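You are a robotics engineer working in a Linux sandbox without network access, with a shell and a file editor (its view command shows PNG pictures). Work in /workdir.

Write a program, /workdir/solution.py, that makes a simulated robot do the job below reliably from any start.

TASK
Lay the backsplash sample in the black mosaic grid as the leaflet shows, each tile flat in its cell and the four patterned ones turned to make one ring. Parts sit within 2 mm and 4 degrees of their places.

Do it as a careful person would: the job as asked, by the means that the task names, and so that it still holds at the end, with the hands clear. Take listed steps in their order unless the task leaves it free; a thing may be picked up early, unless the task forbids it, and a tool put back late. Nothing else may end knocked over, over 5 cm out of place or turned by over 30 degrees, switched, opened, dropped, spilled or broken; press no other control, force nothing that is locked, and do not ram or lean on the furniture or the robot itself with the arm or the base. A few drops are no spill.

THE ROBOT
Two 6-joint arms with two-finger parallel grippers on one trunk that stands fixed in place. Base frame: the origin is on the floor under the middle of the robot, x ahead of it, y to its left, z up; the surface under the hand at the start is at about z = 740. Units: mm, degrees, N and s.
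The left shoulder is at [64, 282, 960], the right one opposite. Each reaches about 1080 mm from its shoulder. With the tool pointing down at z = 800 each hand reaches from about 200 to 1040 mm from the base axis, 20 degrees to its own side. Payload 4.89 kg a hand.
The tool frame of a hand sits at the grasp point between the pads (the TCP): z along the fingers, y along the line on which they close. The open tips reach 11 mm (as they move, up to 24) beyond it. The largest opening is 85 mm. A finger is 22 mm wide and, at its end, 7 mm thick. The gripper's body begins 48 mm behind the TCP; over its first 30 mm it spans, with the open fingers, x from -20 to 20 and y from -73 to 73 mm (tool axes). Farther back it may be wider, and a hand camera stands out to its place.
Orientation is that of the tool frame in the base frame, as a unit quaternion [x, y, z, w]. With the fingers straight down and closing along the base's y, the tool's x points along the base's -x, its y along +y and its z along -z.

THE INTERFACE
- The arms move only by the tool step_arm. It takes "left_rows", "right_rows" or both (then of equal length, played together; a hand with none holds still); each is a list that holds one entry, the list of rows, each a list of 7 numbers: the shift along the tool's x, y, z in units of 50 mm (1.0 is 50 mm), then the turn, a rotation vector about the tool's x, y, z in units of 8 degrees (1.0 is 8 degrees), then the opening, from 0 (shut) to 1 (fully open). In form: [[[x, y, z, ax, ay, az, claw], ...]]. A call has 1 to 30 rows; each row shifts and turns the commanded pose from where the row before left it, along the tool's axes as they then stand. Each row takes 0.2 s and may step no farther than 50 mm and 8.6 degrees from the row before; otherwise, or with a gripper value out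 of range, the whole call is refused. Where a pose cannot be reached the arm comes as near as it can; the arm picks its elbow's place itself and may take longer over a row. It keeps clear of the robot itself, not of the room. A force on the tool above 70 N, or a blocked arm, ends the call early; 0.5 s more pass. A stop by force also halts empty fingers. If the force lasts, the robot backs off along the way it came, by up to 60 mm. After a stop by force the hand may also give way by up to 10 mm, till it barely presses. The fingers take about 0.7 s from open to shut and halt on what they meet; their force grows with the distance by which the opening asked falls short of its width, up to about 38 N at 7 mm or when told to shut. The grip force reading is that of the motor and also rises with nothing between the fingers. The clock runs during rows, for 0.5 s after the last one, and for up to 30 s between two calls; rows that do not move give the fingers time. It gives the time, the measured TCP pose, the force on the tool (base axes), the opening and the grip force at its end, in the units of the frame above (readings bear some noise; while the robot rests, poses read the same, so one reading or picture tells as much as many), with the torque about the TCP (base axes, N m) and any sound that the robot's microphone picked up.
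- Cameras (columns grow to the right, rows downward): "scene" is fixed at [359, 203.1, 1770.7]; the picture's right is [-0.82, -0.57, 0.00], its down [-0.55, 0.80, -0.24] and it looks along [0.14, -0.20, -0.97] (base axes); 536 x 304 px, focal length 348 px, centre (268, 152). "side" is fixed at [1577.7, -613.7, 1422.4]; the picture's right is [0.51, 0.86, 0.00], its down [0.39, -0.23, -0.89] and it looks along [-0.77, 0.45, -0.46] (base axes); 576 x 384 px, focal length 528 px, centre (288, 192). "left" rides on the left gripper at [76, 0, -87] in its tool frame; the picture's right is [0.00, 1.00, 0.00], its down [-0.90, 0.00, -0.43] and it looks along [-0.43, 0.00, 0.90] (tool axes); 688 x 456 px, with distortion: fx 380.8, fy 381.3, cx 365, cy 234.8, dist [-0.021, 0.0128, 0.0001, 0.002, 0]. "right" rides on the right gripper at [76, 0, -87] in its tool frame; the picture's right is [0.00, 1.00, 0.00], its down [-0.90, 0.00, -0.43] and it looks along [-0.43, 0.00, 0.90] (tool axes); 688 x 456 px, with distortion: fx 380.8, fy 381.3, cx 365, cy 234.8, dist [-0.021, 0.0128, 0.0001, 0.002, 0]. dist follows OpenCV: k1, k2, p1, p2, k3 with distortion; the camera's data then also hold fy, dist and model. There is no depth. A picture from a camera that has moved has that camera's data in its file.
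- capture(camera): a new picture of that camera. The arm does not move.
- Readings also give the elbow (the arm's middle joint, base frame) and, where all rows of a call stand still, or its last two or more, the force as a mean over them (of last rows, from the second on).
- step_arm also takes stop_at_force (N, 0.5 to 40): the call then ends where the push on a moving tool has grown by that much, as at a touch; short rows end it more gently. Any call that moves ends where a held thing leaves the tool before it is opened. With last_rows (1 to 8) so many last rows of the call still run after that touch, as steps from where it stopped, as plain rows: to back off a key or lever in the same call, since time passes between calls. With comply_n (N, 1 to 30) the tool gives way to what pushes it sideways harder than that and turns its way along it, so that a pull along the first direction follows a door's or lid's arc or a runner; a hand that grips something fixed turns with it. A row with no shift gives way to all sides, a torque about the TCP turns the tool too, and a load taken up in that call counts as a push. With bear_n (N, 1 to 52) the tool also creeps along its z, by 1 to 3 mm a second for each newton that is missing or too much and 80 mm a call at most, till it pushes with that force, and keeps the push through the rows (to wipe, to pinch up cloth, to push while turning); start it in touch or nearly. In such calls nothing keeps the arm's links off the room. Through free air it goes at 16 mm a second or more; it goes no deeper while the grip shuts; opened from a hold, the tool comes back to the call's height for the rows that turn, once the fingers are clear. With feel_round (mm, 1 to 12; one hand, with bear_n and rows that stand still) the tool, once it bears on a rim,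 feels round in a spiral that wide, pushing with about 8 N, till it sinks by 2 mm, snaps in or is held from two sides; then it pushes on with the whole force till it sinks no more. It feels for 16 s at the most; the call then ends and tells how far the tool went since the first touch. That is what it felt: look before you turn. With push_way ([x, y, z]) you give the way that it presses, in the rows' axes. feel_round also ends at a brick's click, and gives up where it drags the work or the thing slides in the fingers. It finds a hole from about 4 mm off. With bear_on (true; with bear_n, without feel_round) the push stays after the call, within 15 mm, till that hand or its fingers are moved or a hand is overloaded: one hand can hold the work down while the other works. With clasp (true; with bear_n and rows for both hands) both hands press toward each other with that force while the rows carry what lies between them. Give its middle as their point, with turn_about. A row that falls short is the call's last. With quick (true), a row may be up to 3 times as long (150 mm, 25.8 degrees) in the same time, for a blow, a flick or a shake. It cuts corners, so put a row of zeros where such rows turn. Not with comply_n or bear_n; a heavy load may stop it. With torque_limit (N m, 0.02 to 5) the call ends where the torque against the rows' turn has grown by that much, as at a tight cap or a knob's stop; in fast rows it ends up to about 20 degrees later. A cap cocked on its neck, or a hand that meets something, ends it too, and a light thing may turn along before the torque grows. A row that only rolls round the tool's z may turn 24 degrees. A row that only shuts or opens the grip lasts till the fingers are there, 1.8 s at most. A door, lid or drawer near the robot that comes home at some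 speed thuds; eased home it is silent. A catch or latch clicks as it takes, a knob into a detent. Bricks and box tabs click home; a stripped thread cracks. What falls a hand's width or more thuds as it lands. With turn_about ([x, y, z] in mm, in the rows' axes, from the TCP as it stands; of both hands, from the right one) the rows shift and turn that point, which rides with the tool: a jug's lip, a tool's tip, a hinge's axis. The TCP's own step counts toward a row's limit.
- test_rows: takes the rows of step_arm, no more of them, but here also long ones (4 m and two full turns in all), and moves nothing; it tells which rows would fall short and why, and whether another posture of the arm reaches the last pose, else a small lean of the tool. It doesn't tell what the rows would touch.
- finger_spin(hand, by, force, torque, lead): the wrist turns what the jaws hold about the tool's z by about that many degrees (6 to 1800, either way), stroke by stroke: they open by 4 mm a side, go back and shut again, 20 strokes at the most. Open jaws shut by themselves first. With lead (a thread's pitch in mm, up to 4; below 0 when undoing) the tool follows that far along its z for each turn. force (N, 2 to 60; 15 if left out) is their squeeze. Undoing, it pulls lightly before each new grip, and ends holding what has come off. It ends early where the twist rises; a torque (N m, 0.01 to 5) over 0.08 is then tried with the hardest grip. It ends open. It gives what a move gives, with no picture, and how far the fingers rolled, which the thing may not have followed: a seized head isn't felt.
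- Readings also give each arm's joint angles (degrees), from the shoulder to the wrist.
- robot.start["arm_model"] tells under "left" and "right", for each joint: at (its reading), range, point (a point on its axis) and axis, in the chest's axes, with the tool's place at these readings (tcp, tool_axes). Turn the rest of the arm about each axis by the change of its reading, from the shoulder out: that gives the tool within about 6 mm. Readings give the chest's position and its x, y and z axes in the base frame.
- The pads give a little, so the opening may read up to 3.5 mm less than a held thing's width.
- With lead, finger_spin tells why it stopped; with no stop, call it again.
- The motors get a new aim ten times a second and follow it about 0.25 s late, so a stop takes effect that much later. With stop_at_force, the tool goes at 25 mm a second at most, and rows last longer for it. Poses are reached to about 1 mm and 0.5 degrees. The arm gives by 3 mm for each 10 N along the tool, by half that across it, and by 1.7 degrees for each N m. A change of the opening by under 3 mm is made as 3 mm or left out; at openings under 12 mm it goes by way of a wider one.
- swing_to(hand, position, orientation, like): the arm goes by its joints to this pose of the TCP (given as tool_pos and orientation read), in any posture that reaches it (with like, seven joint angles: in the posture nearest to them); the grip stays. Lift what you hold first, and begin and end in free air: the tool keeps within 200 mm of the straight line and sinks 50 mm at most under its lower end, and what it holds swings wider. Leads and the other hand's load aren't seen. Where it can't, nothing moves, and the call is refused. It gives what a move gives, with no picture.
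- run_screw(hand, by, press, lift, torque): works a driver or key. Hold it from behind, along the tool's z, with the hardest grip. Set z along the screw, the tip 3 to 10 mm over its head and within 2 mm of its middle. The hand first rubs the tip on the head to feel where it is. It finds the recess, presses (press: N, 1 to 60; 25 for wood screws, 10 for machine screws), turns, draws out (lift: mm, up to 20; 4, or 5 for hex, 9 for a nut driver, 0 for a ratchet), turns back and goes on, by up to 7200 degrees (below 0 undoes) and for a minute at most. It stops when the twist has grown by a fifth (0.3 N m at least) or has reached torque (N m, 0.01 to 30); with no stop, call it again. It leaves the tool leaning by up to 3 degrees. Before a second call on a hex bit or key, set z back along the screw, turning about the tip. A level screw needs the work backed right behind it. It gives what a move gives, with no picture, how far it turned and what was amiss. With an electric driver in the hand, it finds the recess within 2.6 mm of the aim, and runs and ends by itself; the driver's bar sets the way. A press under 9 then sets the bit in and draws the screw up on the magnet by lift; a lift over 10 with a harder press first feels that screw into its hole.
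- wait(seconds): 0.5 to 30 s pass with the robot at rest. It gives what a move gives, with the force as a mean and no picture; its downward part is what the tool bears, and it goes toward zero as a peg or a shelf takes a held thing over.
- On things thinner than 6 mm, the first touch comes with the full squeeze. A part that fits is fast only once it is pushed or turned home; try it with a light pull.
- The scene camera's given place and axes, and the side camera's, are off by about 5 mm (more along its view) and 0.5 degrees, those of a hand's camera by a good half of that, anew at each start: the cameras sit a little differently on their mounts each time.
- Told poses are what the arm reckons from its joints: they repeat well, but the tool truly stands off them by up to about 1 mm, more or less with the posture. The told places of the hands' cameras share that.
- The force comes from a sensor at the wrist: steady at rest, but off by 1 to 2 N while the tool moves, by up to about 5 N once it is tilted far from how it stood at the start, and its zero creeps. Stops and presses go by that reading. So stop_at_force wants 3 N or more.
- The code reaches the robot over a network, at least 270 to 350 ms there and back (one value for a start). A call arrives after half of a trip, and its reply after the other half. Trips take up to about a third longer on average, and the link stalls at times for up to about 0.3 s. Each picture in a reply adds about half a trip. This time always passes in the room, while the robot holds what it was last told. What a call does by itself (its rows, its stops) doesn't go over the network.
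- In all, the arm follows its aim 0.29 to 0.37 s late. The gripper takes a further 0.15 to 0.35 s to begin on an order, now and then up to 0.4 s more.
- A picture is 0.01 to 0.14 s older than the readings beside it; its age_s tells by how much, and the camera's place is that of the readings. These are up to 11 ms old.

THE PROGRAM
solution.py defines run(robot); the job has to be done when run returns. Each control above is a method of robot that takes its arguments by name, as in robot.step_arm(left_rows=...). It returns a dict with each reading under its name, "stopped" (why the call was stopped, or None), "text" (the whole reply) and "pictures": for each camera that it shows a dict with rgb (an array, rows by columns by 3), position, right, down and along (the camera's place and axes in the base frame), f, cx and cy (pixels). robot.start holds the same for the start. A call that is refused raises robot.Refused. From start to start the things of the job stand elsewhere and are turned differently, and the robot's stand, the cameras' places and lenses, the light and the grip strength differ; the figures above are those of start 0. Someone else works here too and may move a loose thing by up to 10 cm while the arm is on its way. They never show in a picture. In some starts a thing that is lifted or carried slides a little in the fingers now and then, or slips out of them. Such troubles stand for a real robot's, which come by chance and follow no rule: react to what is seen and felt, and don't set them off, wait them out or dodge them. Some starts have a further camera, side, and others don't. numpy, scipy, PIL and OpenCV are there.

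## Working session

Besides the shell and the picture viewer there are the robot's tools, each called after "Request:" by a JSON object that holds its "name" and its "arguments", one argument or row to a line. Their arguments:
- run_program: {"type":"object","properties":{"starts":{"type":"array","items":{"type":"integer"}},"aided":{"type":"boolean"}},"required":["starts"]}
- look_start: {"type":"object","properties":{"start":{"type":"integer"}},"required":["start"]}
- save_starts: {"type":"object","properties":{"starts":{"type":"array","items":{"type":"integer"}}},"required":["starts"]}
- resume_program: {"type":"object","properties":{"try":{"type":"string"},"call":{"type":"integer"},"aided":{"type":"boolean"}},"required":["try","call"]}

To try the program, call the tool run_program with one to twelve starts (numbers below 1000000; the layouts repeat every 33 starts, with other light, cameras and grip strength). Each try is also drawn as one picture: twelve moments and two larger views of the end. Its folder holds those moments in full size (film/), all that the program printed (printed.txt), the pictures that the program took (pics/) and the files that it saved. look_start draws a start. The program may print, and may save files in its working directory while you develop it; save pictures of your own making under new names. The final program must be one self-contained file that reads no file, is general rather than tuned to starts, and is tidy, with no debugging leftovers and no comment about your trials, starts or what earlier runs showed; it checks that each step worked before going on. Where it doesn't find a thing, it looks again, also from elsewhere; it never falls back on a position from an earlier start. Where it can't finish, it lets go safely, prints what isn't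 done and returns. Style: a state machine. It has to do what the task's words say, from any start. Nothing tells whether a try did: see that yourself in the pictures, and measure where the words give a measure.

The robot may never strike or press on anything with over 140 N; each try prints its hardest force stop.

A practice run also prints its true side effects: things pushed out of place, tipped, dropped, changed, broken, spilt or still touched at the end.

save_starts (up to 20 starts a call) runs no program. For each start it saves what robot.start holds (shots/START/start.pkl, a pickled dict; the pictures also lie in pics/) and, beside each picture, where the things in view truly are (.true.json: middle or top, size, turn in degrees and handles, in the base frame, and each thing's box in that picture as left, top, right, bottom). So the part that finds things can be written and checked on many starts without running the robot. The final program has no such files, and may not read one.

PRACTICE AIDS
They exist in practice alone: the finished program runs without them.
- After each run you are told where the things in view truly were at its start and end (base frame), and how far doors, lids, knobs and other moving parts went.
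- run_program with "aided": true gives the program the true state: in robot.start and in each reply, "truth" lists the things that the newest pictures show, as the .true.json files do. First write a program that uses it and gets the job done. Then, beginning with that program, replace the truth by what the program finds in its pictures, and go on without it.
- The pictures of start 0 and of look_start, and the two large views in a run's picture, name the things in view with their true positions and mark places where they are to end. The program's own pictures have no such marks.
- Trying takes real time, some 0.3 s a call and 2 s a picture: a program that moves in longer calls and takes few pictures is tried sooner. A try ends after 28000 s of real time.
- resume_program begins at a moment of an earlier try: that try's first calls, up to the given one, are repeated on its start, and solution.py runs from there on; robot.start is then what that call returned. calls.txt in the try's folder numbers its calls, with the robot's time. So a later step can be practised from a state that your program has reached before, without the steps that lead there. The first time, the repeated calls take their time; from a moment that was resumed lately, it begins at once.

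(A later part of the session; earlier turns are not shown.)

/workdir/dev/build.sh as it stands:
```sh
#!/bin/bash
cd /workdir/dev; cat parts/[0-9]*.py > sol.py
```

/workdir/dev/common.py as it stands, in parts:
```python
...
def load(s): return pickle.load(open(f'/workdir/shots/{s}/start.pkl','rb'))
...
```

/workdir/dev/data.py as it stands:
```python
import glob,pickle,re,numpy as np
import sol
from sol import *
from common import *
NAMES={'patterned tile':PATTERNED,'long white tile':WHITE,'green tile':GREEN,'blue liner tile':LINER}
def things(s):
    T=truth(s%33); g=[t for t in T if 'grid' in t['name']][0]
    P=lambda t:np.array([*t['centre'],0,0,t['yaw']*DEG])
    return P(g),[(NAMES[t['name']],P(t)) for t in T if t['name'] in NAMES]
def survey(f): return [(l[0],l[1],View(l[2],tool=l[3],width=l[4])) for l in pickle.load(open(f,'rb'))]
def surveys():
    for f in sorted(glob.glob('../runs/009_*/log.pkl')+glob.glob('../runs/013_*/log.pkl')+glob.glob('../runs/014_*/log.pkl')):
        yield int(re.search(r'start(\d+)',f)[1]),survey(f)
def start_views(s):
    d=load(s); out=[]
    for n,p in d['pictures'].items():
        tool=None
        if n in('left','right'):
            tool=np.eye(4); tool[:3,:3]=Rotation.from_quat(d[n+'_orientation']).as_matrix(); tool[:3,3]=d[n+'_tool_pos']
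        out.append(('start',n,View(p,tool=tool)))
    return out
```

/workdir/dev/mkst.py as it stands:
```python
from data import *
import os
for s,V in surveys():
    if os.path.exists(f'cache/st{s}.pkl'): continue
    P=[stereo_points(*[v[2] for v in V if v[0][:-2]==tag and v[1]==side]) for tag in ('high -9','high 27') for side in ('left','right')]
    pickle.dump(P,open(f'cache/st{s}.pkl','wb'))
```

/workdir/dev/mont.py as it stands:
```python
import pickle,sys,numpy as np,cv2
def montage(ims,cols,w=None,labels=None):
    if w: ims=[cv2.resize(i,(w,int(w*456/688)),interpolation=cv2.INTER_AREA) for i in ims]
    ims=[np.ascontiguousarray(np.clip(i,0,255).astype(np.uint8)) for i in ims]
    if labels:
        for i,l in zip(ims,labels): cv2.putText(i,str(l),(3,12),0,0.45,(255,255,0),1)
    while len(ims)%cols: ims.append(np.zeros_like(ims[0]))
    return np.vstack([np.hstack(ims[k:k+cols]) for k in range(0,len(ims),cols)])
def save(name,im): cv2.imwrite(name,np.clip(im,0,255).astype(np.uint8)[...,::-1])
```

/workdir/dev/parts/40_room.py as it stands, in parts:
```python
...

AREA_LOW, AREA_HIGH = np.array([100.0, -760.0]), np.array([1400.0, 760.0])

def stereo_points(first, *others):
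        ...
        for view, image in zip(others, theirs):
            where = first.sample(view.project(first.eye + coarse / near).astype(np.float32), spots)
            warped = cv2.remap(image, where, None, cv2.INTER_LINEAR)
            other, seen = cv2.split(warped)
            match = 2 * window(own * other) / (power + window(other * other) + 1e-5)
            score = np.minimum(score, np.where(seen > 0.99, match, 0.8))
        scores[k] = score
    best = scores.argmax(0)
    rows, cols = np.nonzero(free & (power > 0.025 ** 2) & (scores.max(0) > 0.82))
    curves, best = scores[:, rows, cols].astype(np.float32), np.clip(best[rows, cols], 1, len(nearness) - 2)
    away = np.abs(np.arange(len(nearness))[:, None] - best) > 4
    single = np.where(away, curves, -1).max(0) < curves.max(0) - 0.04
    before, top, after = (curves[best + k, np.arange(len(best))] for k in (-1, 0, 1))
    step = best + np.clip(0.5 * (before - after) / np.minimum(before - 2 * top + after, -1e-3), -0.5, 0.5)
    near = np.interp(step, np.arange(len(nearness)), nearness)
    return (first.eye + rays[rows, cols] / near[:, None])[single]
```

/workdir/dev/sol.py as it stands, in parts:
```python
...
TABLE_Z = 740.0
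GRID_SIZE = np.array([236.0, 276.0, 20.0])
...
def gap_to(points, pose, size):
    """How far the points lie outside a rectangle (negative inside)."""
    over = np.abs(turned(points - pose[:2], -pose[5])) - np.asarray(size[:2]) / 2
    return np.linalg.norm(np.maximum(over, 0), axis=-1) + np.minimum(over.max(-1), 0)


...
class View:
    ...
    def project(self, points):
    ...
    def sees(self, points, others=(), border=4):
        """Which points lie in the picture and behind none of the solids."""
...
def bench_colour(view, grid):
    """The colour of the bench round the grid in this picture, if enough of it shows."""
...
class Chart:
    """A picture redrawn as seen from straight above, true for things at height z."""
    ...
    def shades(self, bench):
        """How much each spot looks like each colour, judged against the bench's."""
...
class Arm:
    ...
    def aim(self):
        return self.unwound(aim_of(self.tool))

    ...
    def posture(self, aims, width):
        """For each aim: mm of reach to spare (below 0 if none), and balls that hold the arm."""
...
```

View /workdir/dev/a.png

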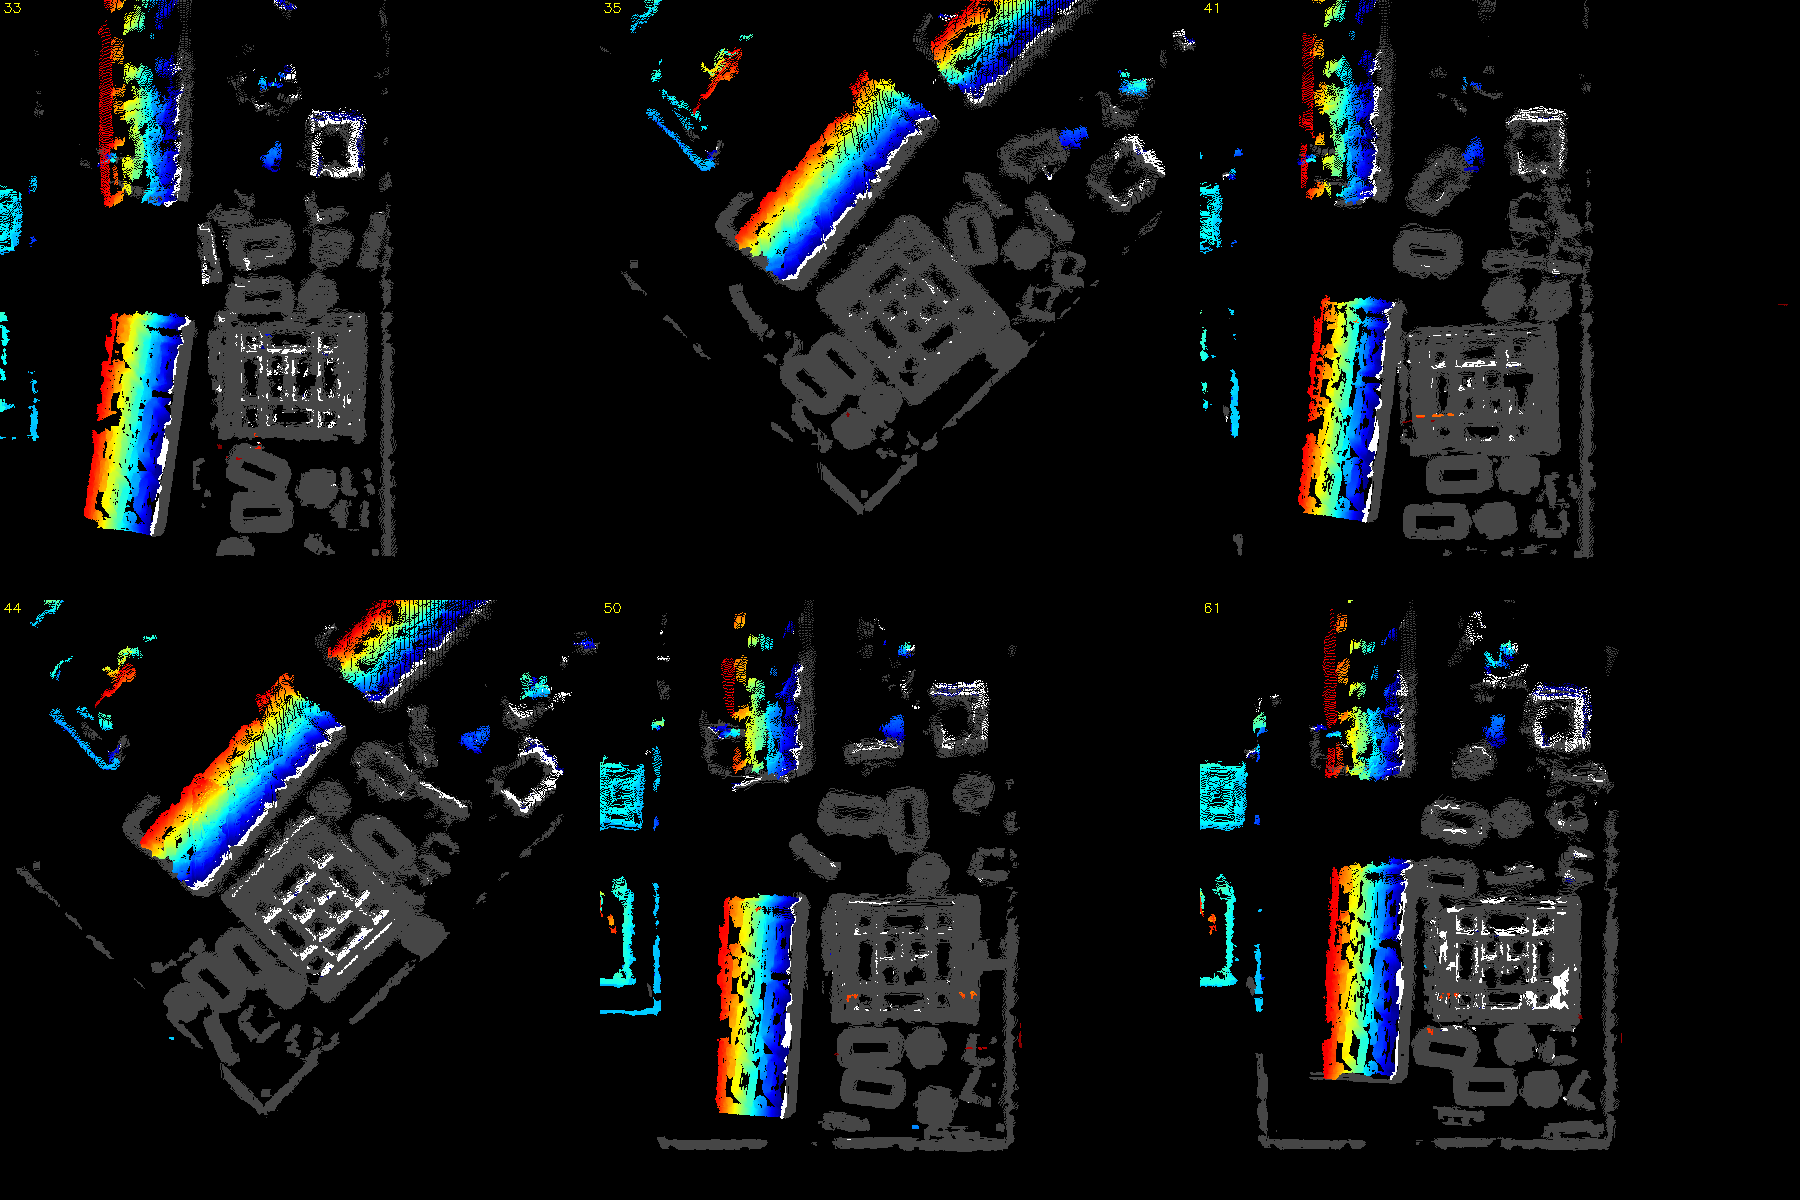

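```bash
cd /workdir/dev; sed -i 's/scores.max(0) > 0.82/scores.max(0) > 0.62/' parts/40_room.py; ./build.sh; rm cache/st*; sed -i 's/^for s,V in surveys():/import sys\nfor s,V in surveys():\n    if len(sys.argv)>1 and str(s) not in sys.argv: continue/' mkst.py; (python3 mkst.py 33 35 41 & python3 mkst.py 44 50 61; wait); cat > t_room.py <<'E'
from data import *
from mont import *
from scipy.spatial import cKDTree
lut=cv2.applyColorMap(np.arange(256,dtype=np.uint8),cv2.COLORMAP_JET)[:,0,::-1]
out=[]
for s,V in surveys():
    if s not in (33,35,41,44,50,61): continue
    g,T=things(s)
    P=np.vstack(pickle.load(open(f'cache/st{s}.pkl','rb'))); P=P[(P[:,2]>768)&(P[:,2]<1100)]
    P=P[gap_to(P[:,:2],g,GRID_SIZE)>0]
    for tag,side,v in V:
        if not tag.startswith('high'): continue
        b=bench_colour([w for t,sd,w in V if sd==side and t=='high -9 0'][0],g)
        rgb=cv2.GaussianBlur(v.rgb,(0,0),1.0); L=np.log(rgb+8)-np.log(b+8)
        tan=(np.hypot(2*(L[...,1]-L[...,0]),L[...,2]-L[...,0])<0.16)&(L.mean(-1)>-0.7)
        plain=cv2.erode(tan.astype(np.uint8),np.ones((7,7),np.uint8))
        ok=v.sees(P); px=np.round(v.project(P[ok])).astype(int); ok[ok]=plain[px[:,1],px[:,0]]>0; P=P[~ok]
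    n=cKDTree(P).query_ball_point(P,12,return_length=True); P=P[n>=12]
    P=P[np.argsort(P[:,2])]
    c=Chart([v for t,_,v in V if t=='scene'][0],745,(150,-580),(1350,620),2.0); im=(c.rgb*c.seen[...,None]*.6)[::-1,::-1].copy()
    r,c=((1350-P[:,0])/2).astype(int),((620-P[:,1])/2).astype(int); ok=(r>=0)&(r<600)&(c>=0)&(c<600)
    col=np.where((P[:,2]<780)[:,None],255,lut[np.clip((P[:,2]-780)/260*255,0,255).astype(int)])
    im[r[ok],c[ok]]=col[ok]; out.append(im)
save('a.png',montage(out,3,None,(33,35,41,44,50,61)))
E
python3 t_room.py; python3 - <<'E'
from mont import *
import glob
f=sorted(glob.glob('/workdir/shots/*/pics/000_side.png'))
ims=[cv2.imread(x)[...,::-1] for x in f[:4]]
save('b.png',montage(ims,2,None,[x.split('/')[3] for x in f[:4]]))
E
```

```text
(no output)
```

View /workdir/dev/a.png

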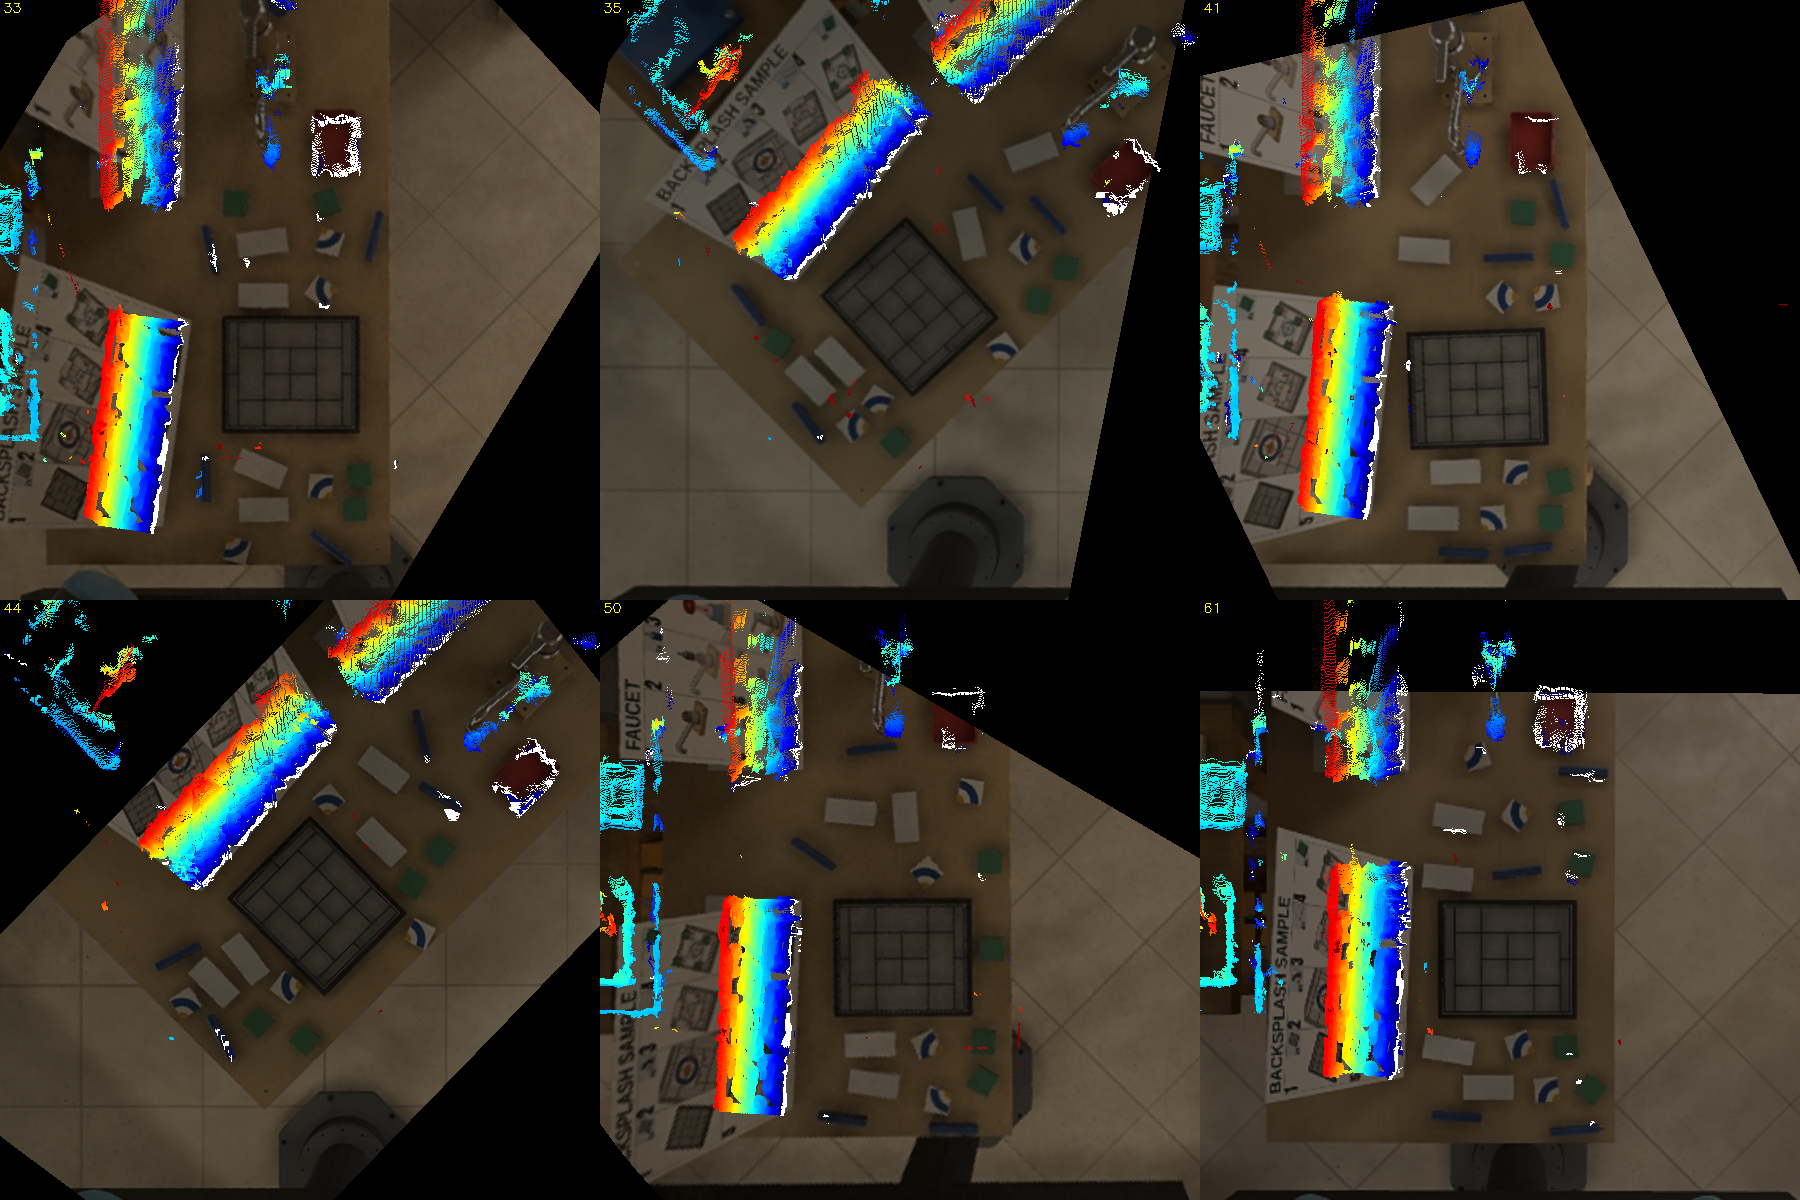

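View /workdir/dev/b.png

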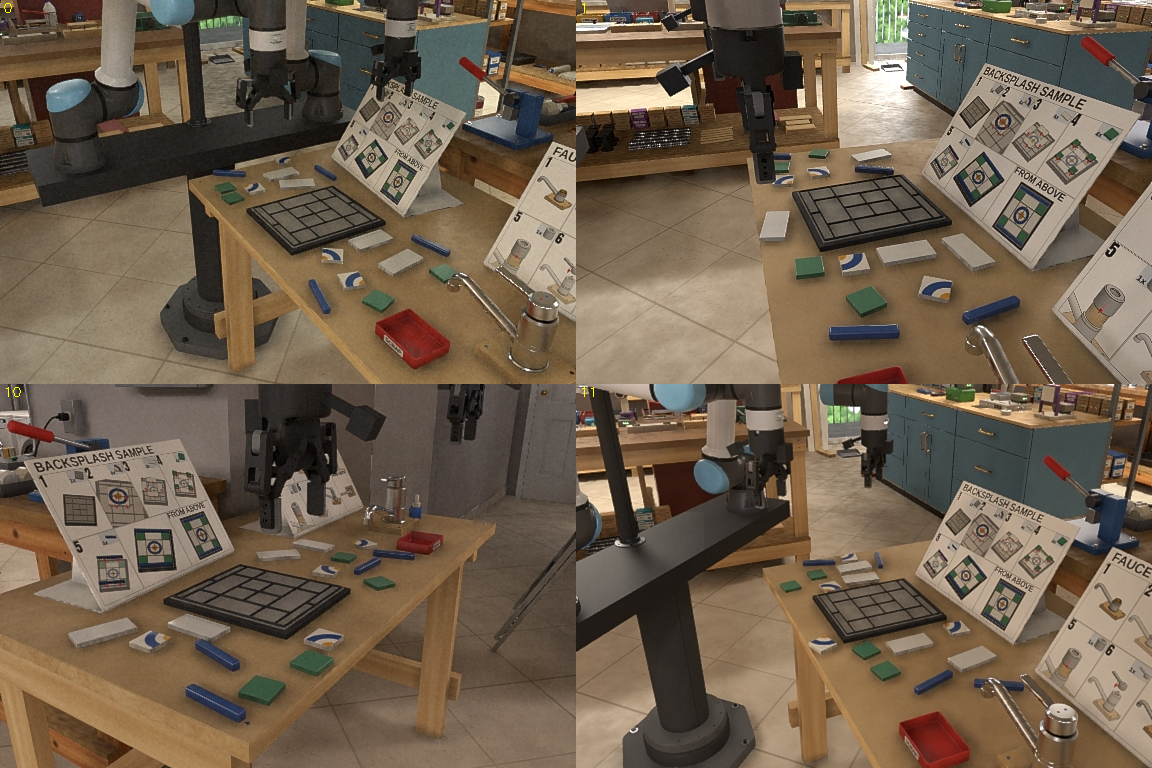

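```bash
cd /workdir/dev; (python3 mkst.py 40 46 49 & python3 mkst.py 53 54 60; wait); python3 - <<'E'
s=open('/workdir/dev/parts/40_room.py').read()
s=s.replace("np.array([100.0, -760.0]), np.array([1400.0, 760.0])","np.array([170.0, -700.0]), np.array([1370.0, 700.0])")
s+='''def trusted_points(clouds):
    """Of the stations' points over the bench, those that are dense or seen from two stations."""
    low, high = np.r_[AREA_LOW, TABLE_Z + 26], np.r_[AREA_HIGH, TABLE_Z + 386]
    clouds = [cloud[((cloud > low) & (cloud < high)).all(1)] for cloud in clouds]
    counts = np.array([np.histogramdd(cloud, np.round((high - low) / 10).astype(int), list(zip(low, high)))[0]
                       for cloud in clouds])

    def within(size):
        return ndimage.uniform_filter(counts, (1, size, size, size), mode="constant") * size ** 3

    trusted = ((within(3) > 5.5).sum(0) >= 2) | (within(5).max(0) > 320)
    points = np.vstack(clouds)
    return points[trusted[tuple(((points - low) / 10).astype(int).T)]]


class Room:
    """What stands on and about the bench, as a map of heights."""

    PITCH, LAYER = 5.0, 10.0

    def __init__(self, points):
        axes = [np.arange(a, b, self.PITCH) for a, b in zip(AREA_LOW, AREA_HIGH + 1)]
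        self.xy = np.stack(np.meshgrid(*axes, indexing="ij"), -1)
        top = np.zeros(self.xy.shape[:2])
        np.maximum.at(top, self.index(points), points[:, 2])
        self.top = ndimage.grey_closing(top, 7)
        solid = self.top[..., None] + self.LAYER / 2 >= TABLE_Z + self.LAYER * np.arange(56)
        solid[0, 0, 0] = True
        self.distance = ndimage.distance_transform_edt(~solid, (self.PITCH, self.PITCH, self.LAYER))
        self.inland = np.zeros_like(top)

    def index(self, points):
        cells = np.round((points[..., :2] - AREA_LOW) / self.PITCH).astype(int)
        return tuple(np.moveaxis(np.clip(cells, 0, np.array(self.xy.shape[:2]) - 1), -1, 0))

    def room_round(self, points):
        """How far the points are from anything that stands there."""
        cells = (points - np.r_[AREA_LOW, TABLE_Z]) / (self.PITCH, self.PITCH, self.LAYER)
        return ndimage.map_coordinates(self.distance, np.moveaxis(cells, -1, 0), order=1, mode="nearest")

    def hidden(self, eye, points):
        """Which points have something standing between them and the eye."""
        top, hidden = ndimage.grey_dilation(self.top, 3), False
        for z in np.arange(TABLE_Z + 26, min(top.max(), eye[2]), 12):
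            share = (z - points[..., 2:]) / (eye[2] - points[..., 2:])
            hidden = hidden | (top[self.index(points + share * (eye - points))] >= z)
        return hidden | np.zeros(points.shape[:-1], bool)

    def map_bench(self, views, things):
        """Notes how far each spot lies inside the bench's usable top."""
        charts = [Chart(view, TABLE_Z, AREA_LOW, AREA_HIGH + 1, self.PITCH, self.hidden) for view in views]
        votes = sum(chart.shades(view.bench)["bench"] for chart, view in zip(charts, views))
        bench = votes > 0.5 * sum(chart.seen.astype(int) for chart in charts)
        for pose, size in things:
            bench |= gap_to(self.xy, pose, size) < 3
        bench = ndimage.binary_closing(ndimage.binary_opening(bench), iterations=4) & (self.top == 0)
        parts = ndimage.label(bench)[0]
        self.inland = ndimage.distance_transform_edt(parts == parts[self.index(things[0][0])]) * self.PITCH


'''
open('/workdir/dev/parts/40_room.py','w').write(s)
E
./build.sh; cat > t_room.py <<'E'
from data import *
from mont import *
import time
lut=cv2.applyColorMap(np.arange(256,dtype=np.uint8),cv2.COLORMAP_JET)[:,0,::-1]
out=[];lab=[]
for s,V in surveys():
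    g,T=things(s); th=[(g,GRID_SIZE)]+[(p,k.size) for k,p in T]; t=time.time()
    P=trusted_points(pickle.load(open(f'cache/st{s}.pkl','rb')))
    for p,z in th: P=P[(gap_to(P[:,:2],p,z)>12)|(P[:,2]>795)]
    room=Room(P); W=[]
    for tag,side,v in V:
        if tag.startswith('high') and tag.endswith(' 0'):
            v.bench=bench_colour([w for t,sd,w in V if sd==side and t=='high -9 0'][0],g); W.append(v)
    room.map_bench(W,th)
    im=np.where((room.inland>0)[...,None],np.array([110,90,60]),0)
    for p,z in th: im[gap_to(room.xy,p,z)<0]=200
    im=np.where((room.top>0)[...,None],lut[np.clip((room.top-760)/280*255,0,255).astype(int)],im)
    out.append(cv2.resize(im[::-1,::-1].astype(np.uint8),None,fx=1.5,fy=1.5,interpolation=0)); lab.append(s)
save('a.png',montage(out,4,None,lab))
class R: pass
for s in (0,5,9):
    r=R(); r.start=load(s)
    for side in ('left','right'):
        a=Arm(r,side,dict(r.start)); sp,c,rad=a.posture(a.aim[None],85); print(a.base,sp.round(),c[0,[8,9,11]].round(),r.start[side+'_elbow'])
E
python3 t_room.py
```

```text
[ 60. 420. 960.] [310.] [[  93.  283. 1384.]
 [  93.  283. 1384.]
 [  90.  414. 1384.]] [89.9, 413.9, 1384.0]
[  60. -420.  960.] [200.] [[ 148. -244. 1361.]
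 [ 148. -244. 1361.]
 [ 190. -368. 1361.]] [190.1, -368.0, 1361.0]
[ 60.1 419.9 960. ] [258.] [[  62.  277. 1384.]
 [  62.  277. 1384.]
 [  93.  404. 1384.]] [93.2, 404.9, 1383.3]
[  60.1 -420.1  960. ] [236.] [[ 187. -277. 1364.]
 [ 187. -277. 1364.]
 [ 192. -408. 1364.]] [192.0, -408.2, 1364.1]
[ 60. 420. 960.] [256.] [[ 135.  276. 1376.]
 [ 135.  276. 1376.]
 [ 145.  406. 1376.]] [145.2, 405.9, 1376.1]
[  60. -420.  960.] [265.] [[  57. -279. 1384.]
 [  57. -279. 1384.]
 [  87. -407. 1384.]] [86.9, -407.0, 1384.1]
```

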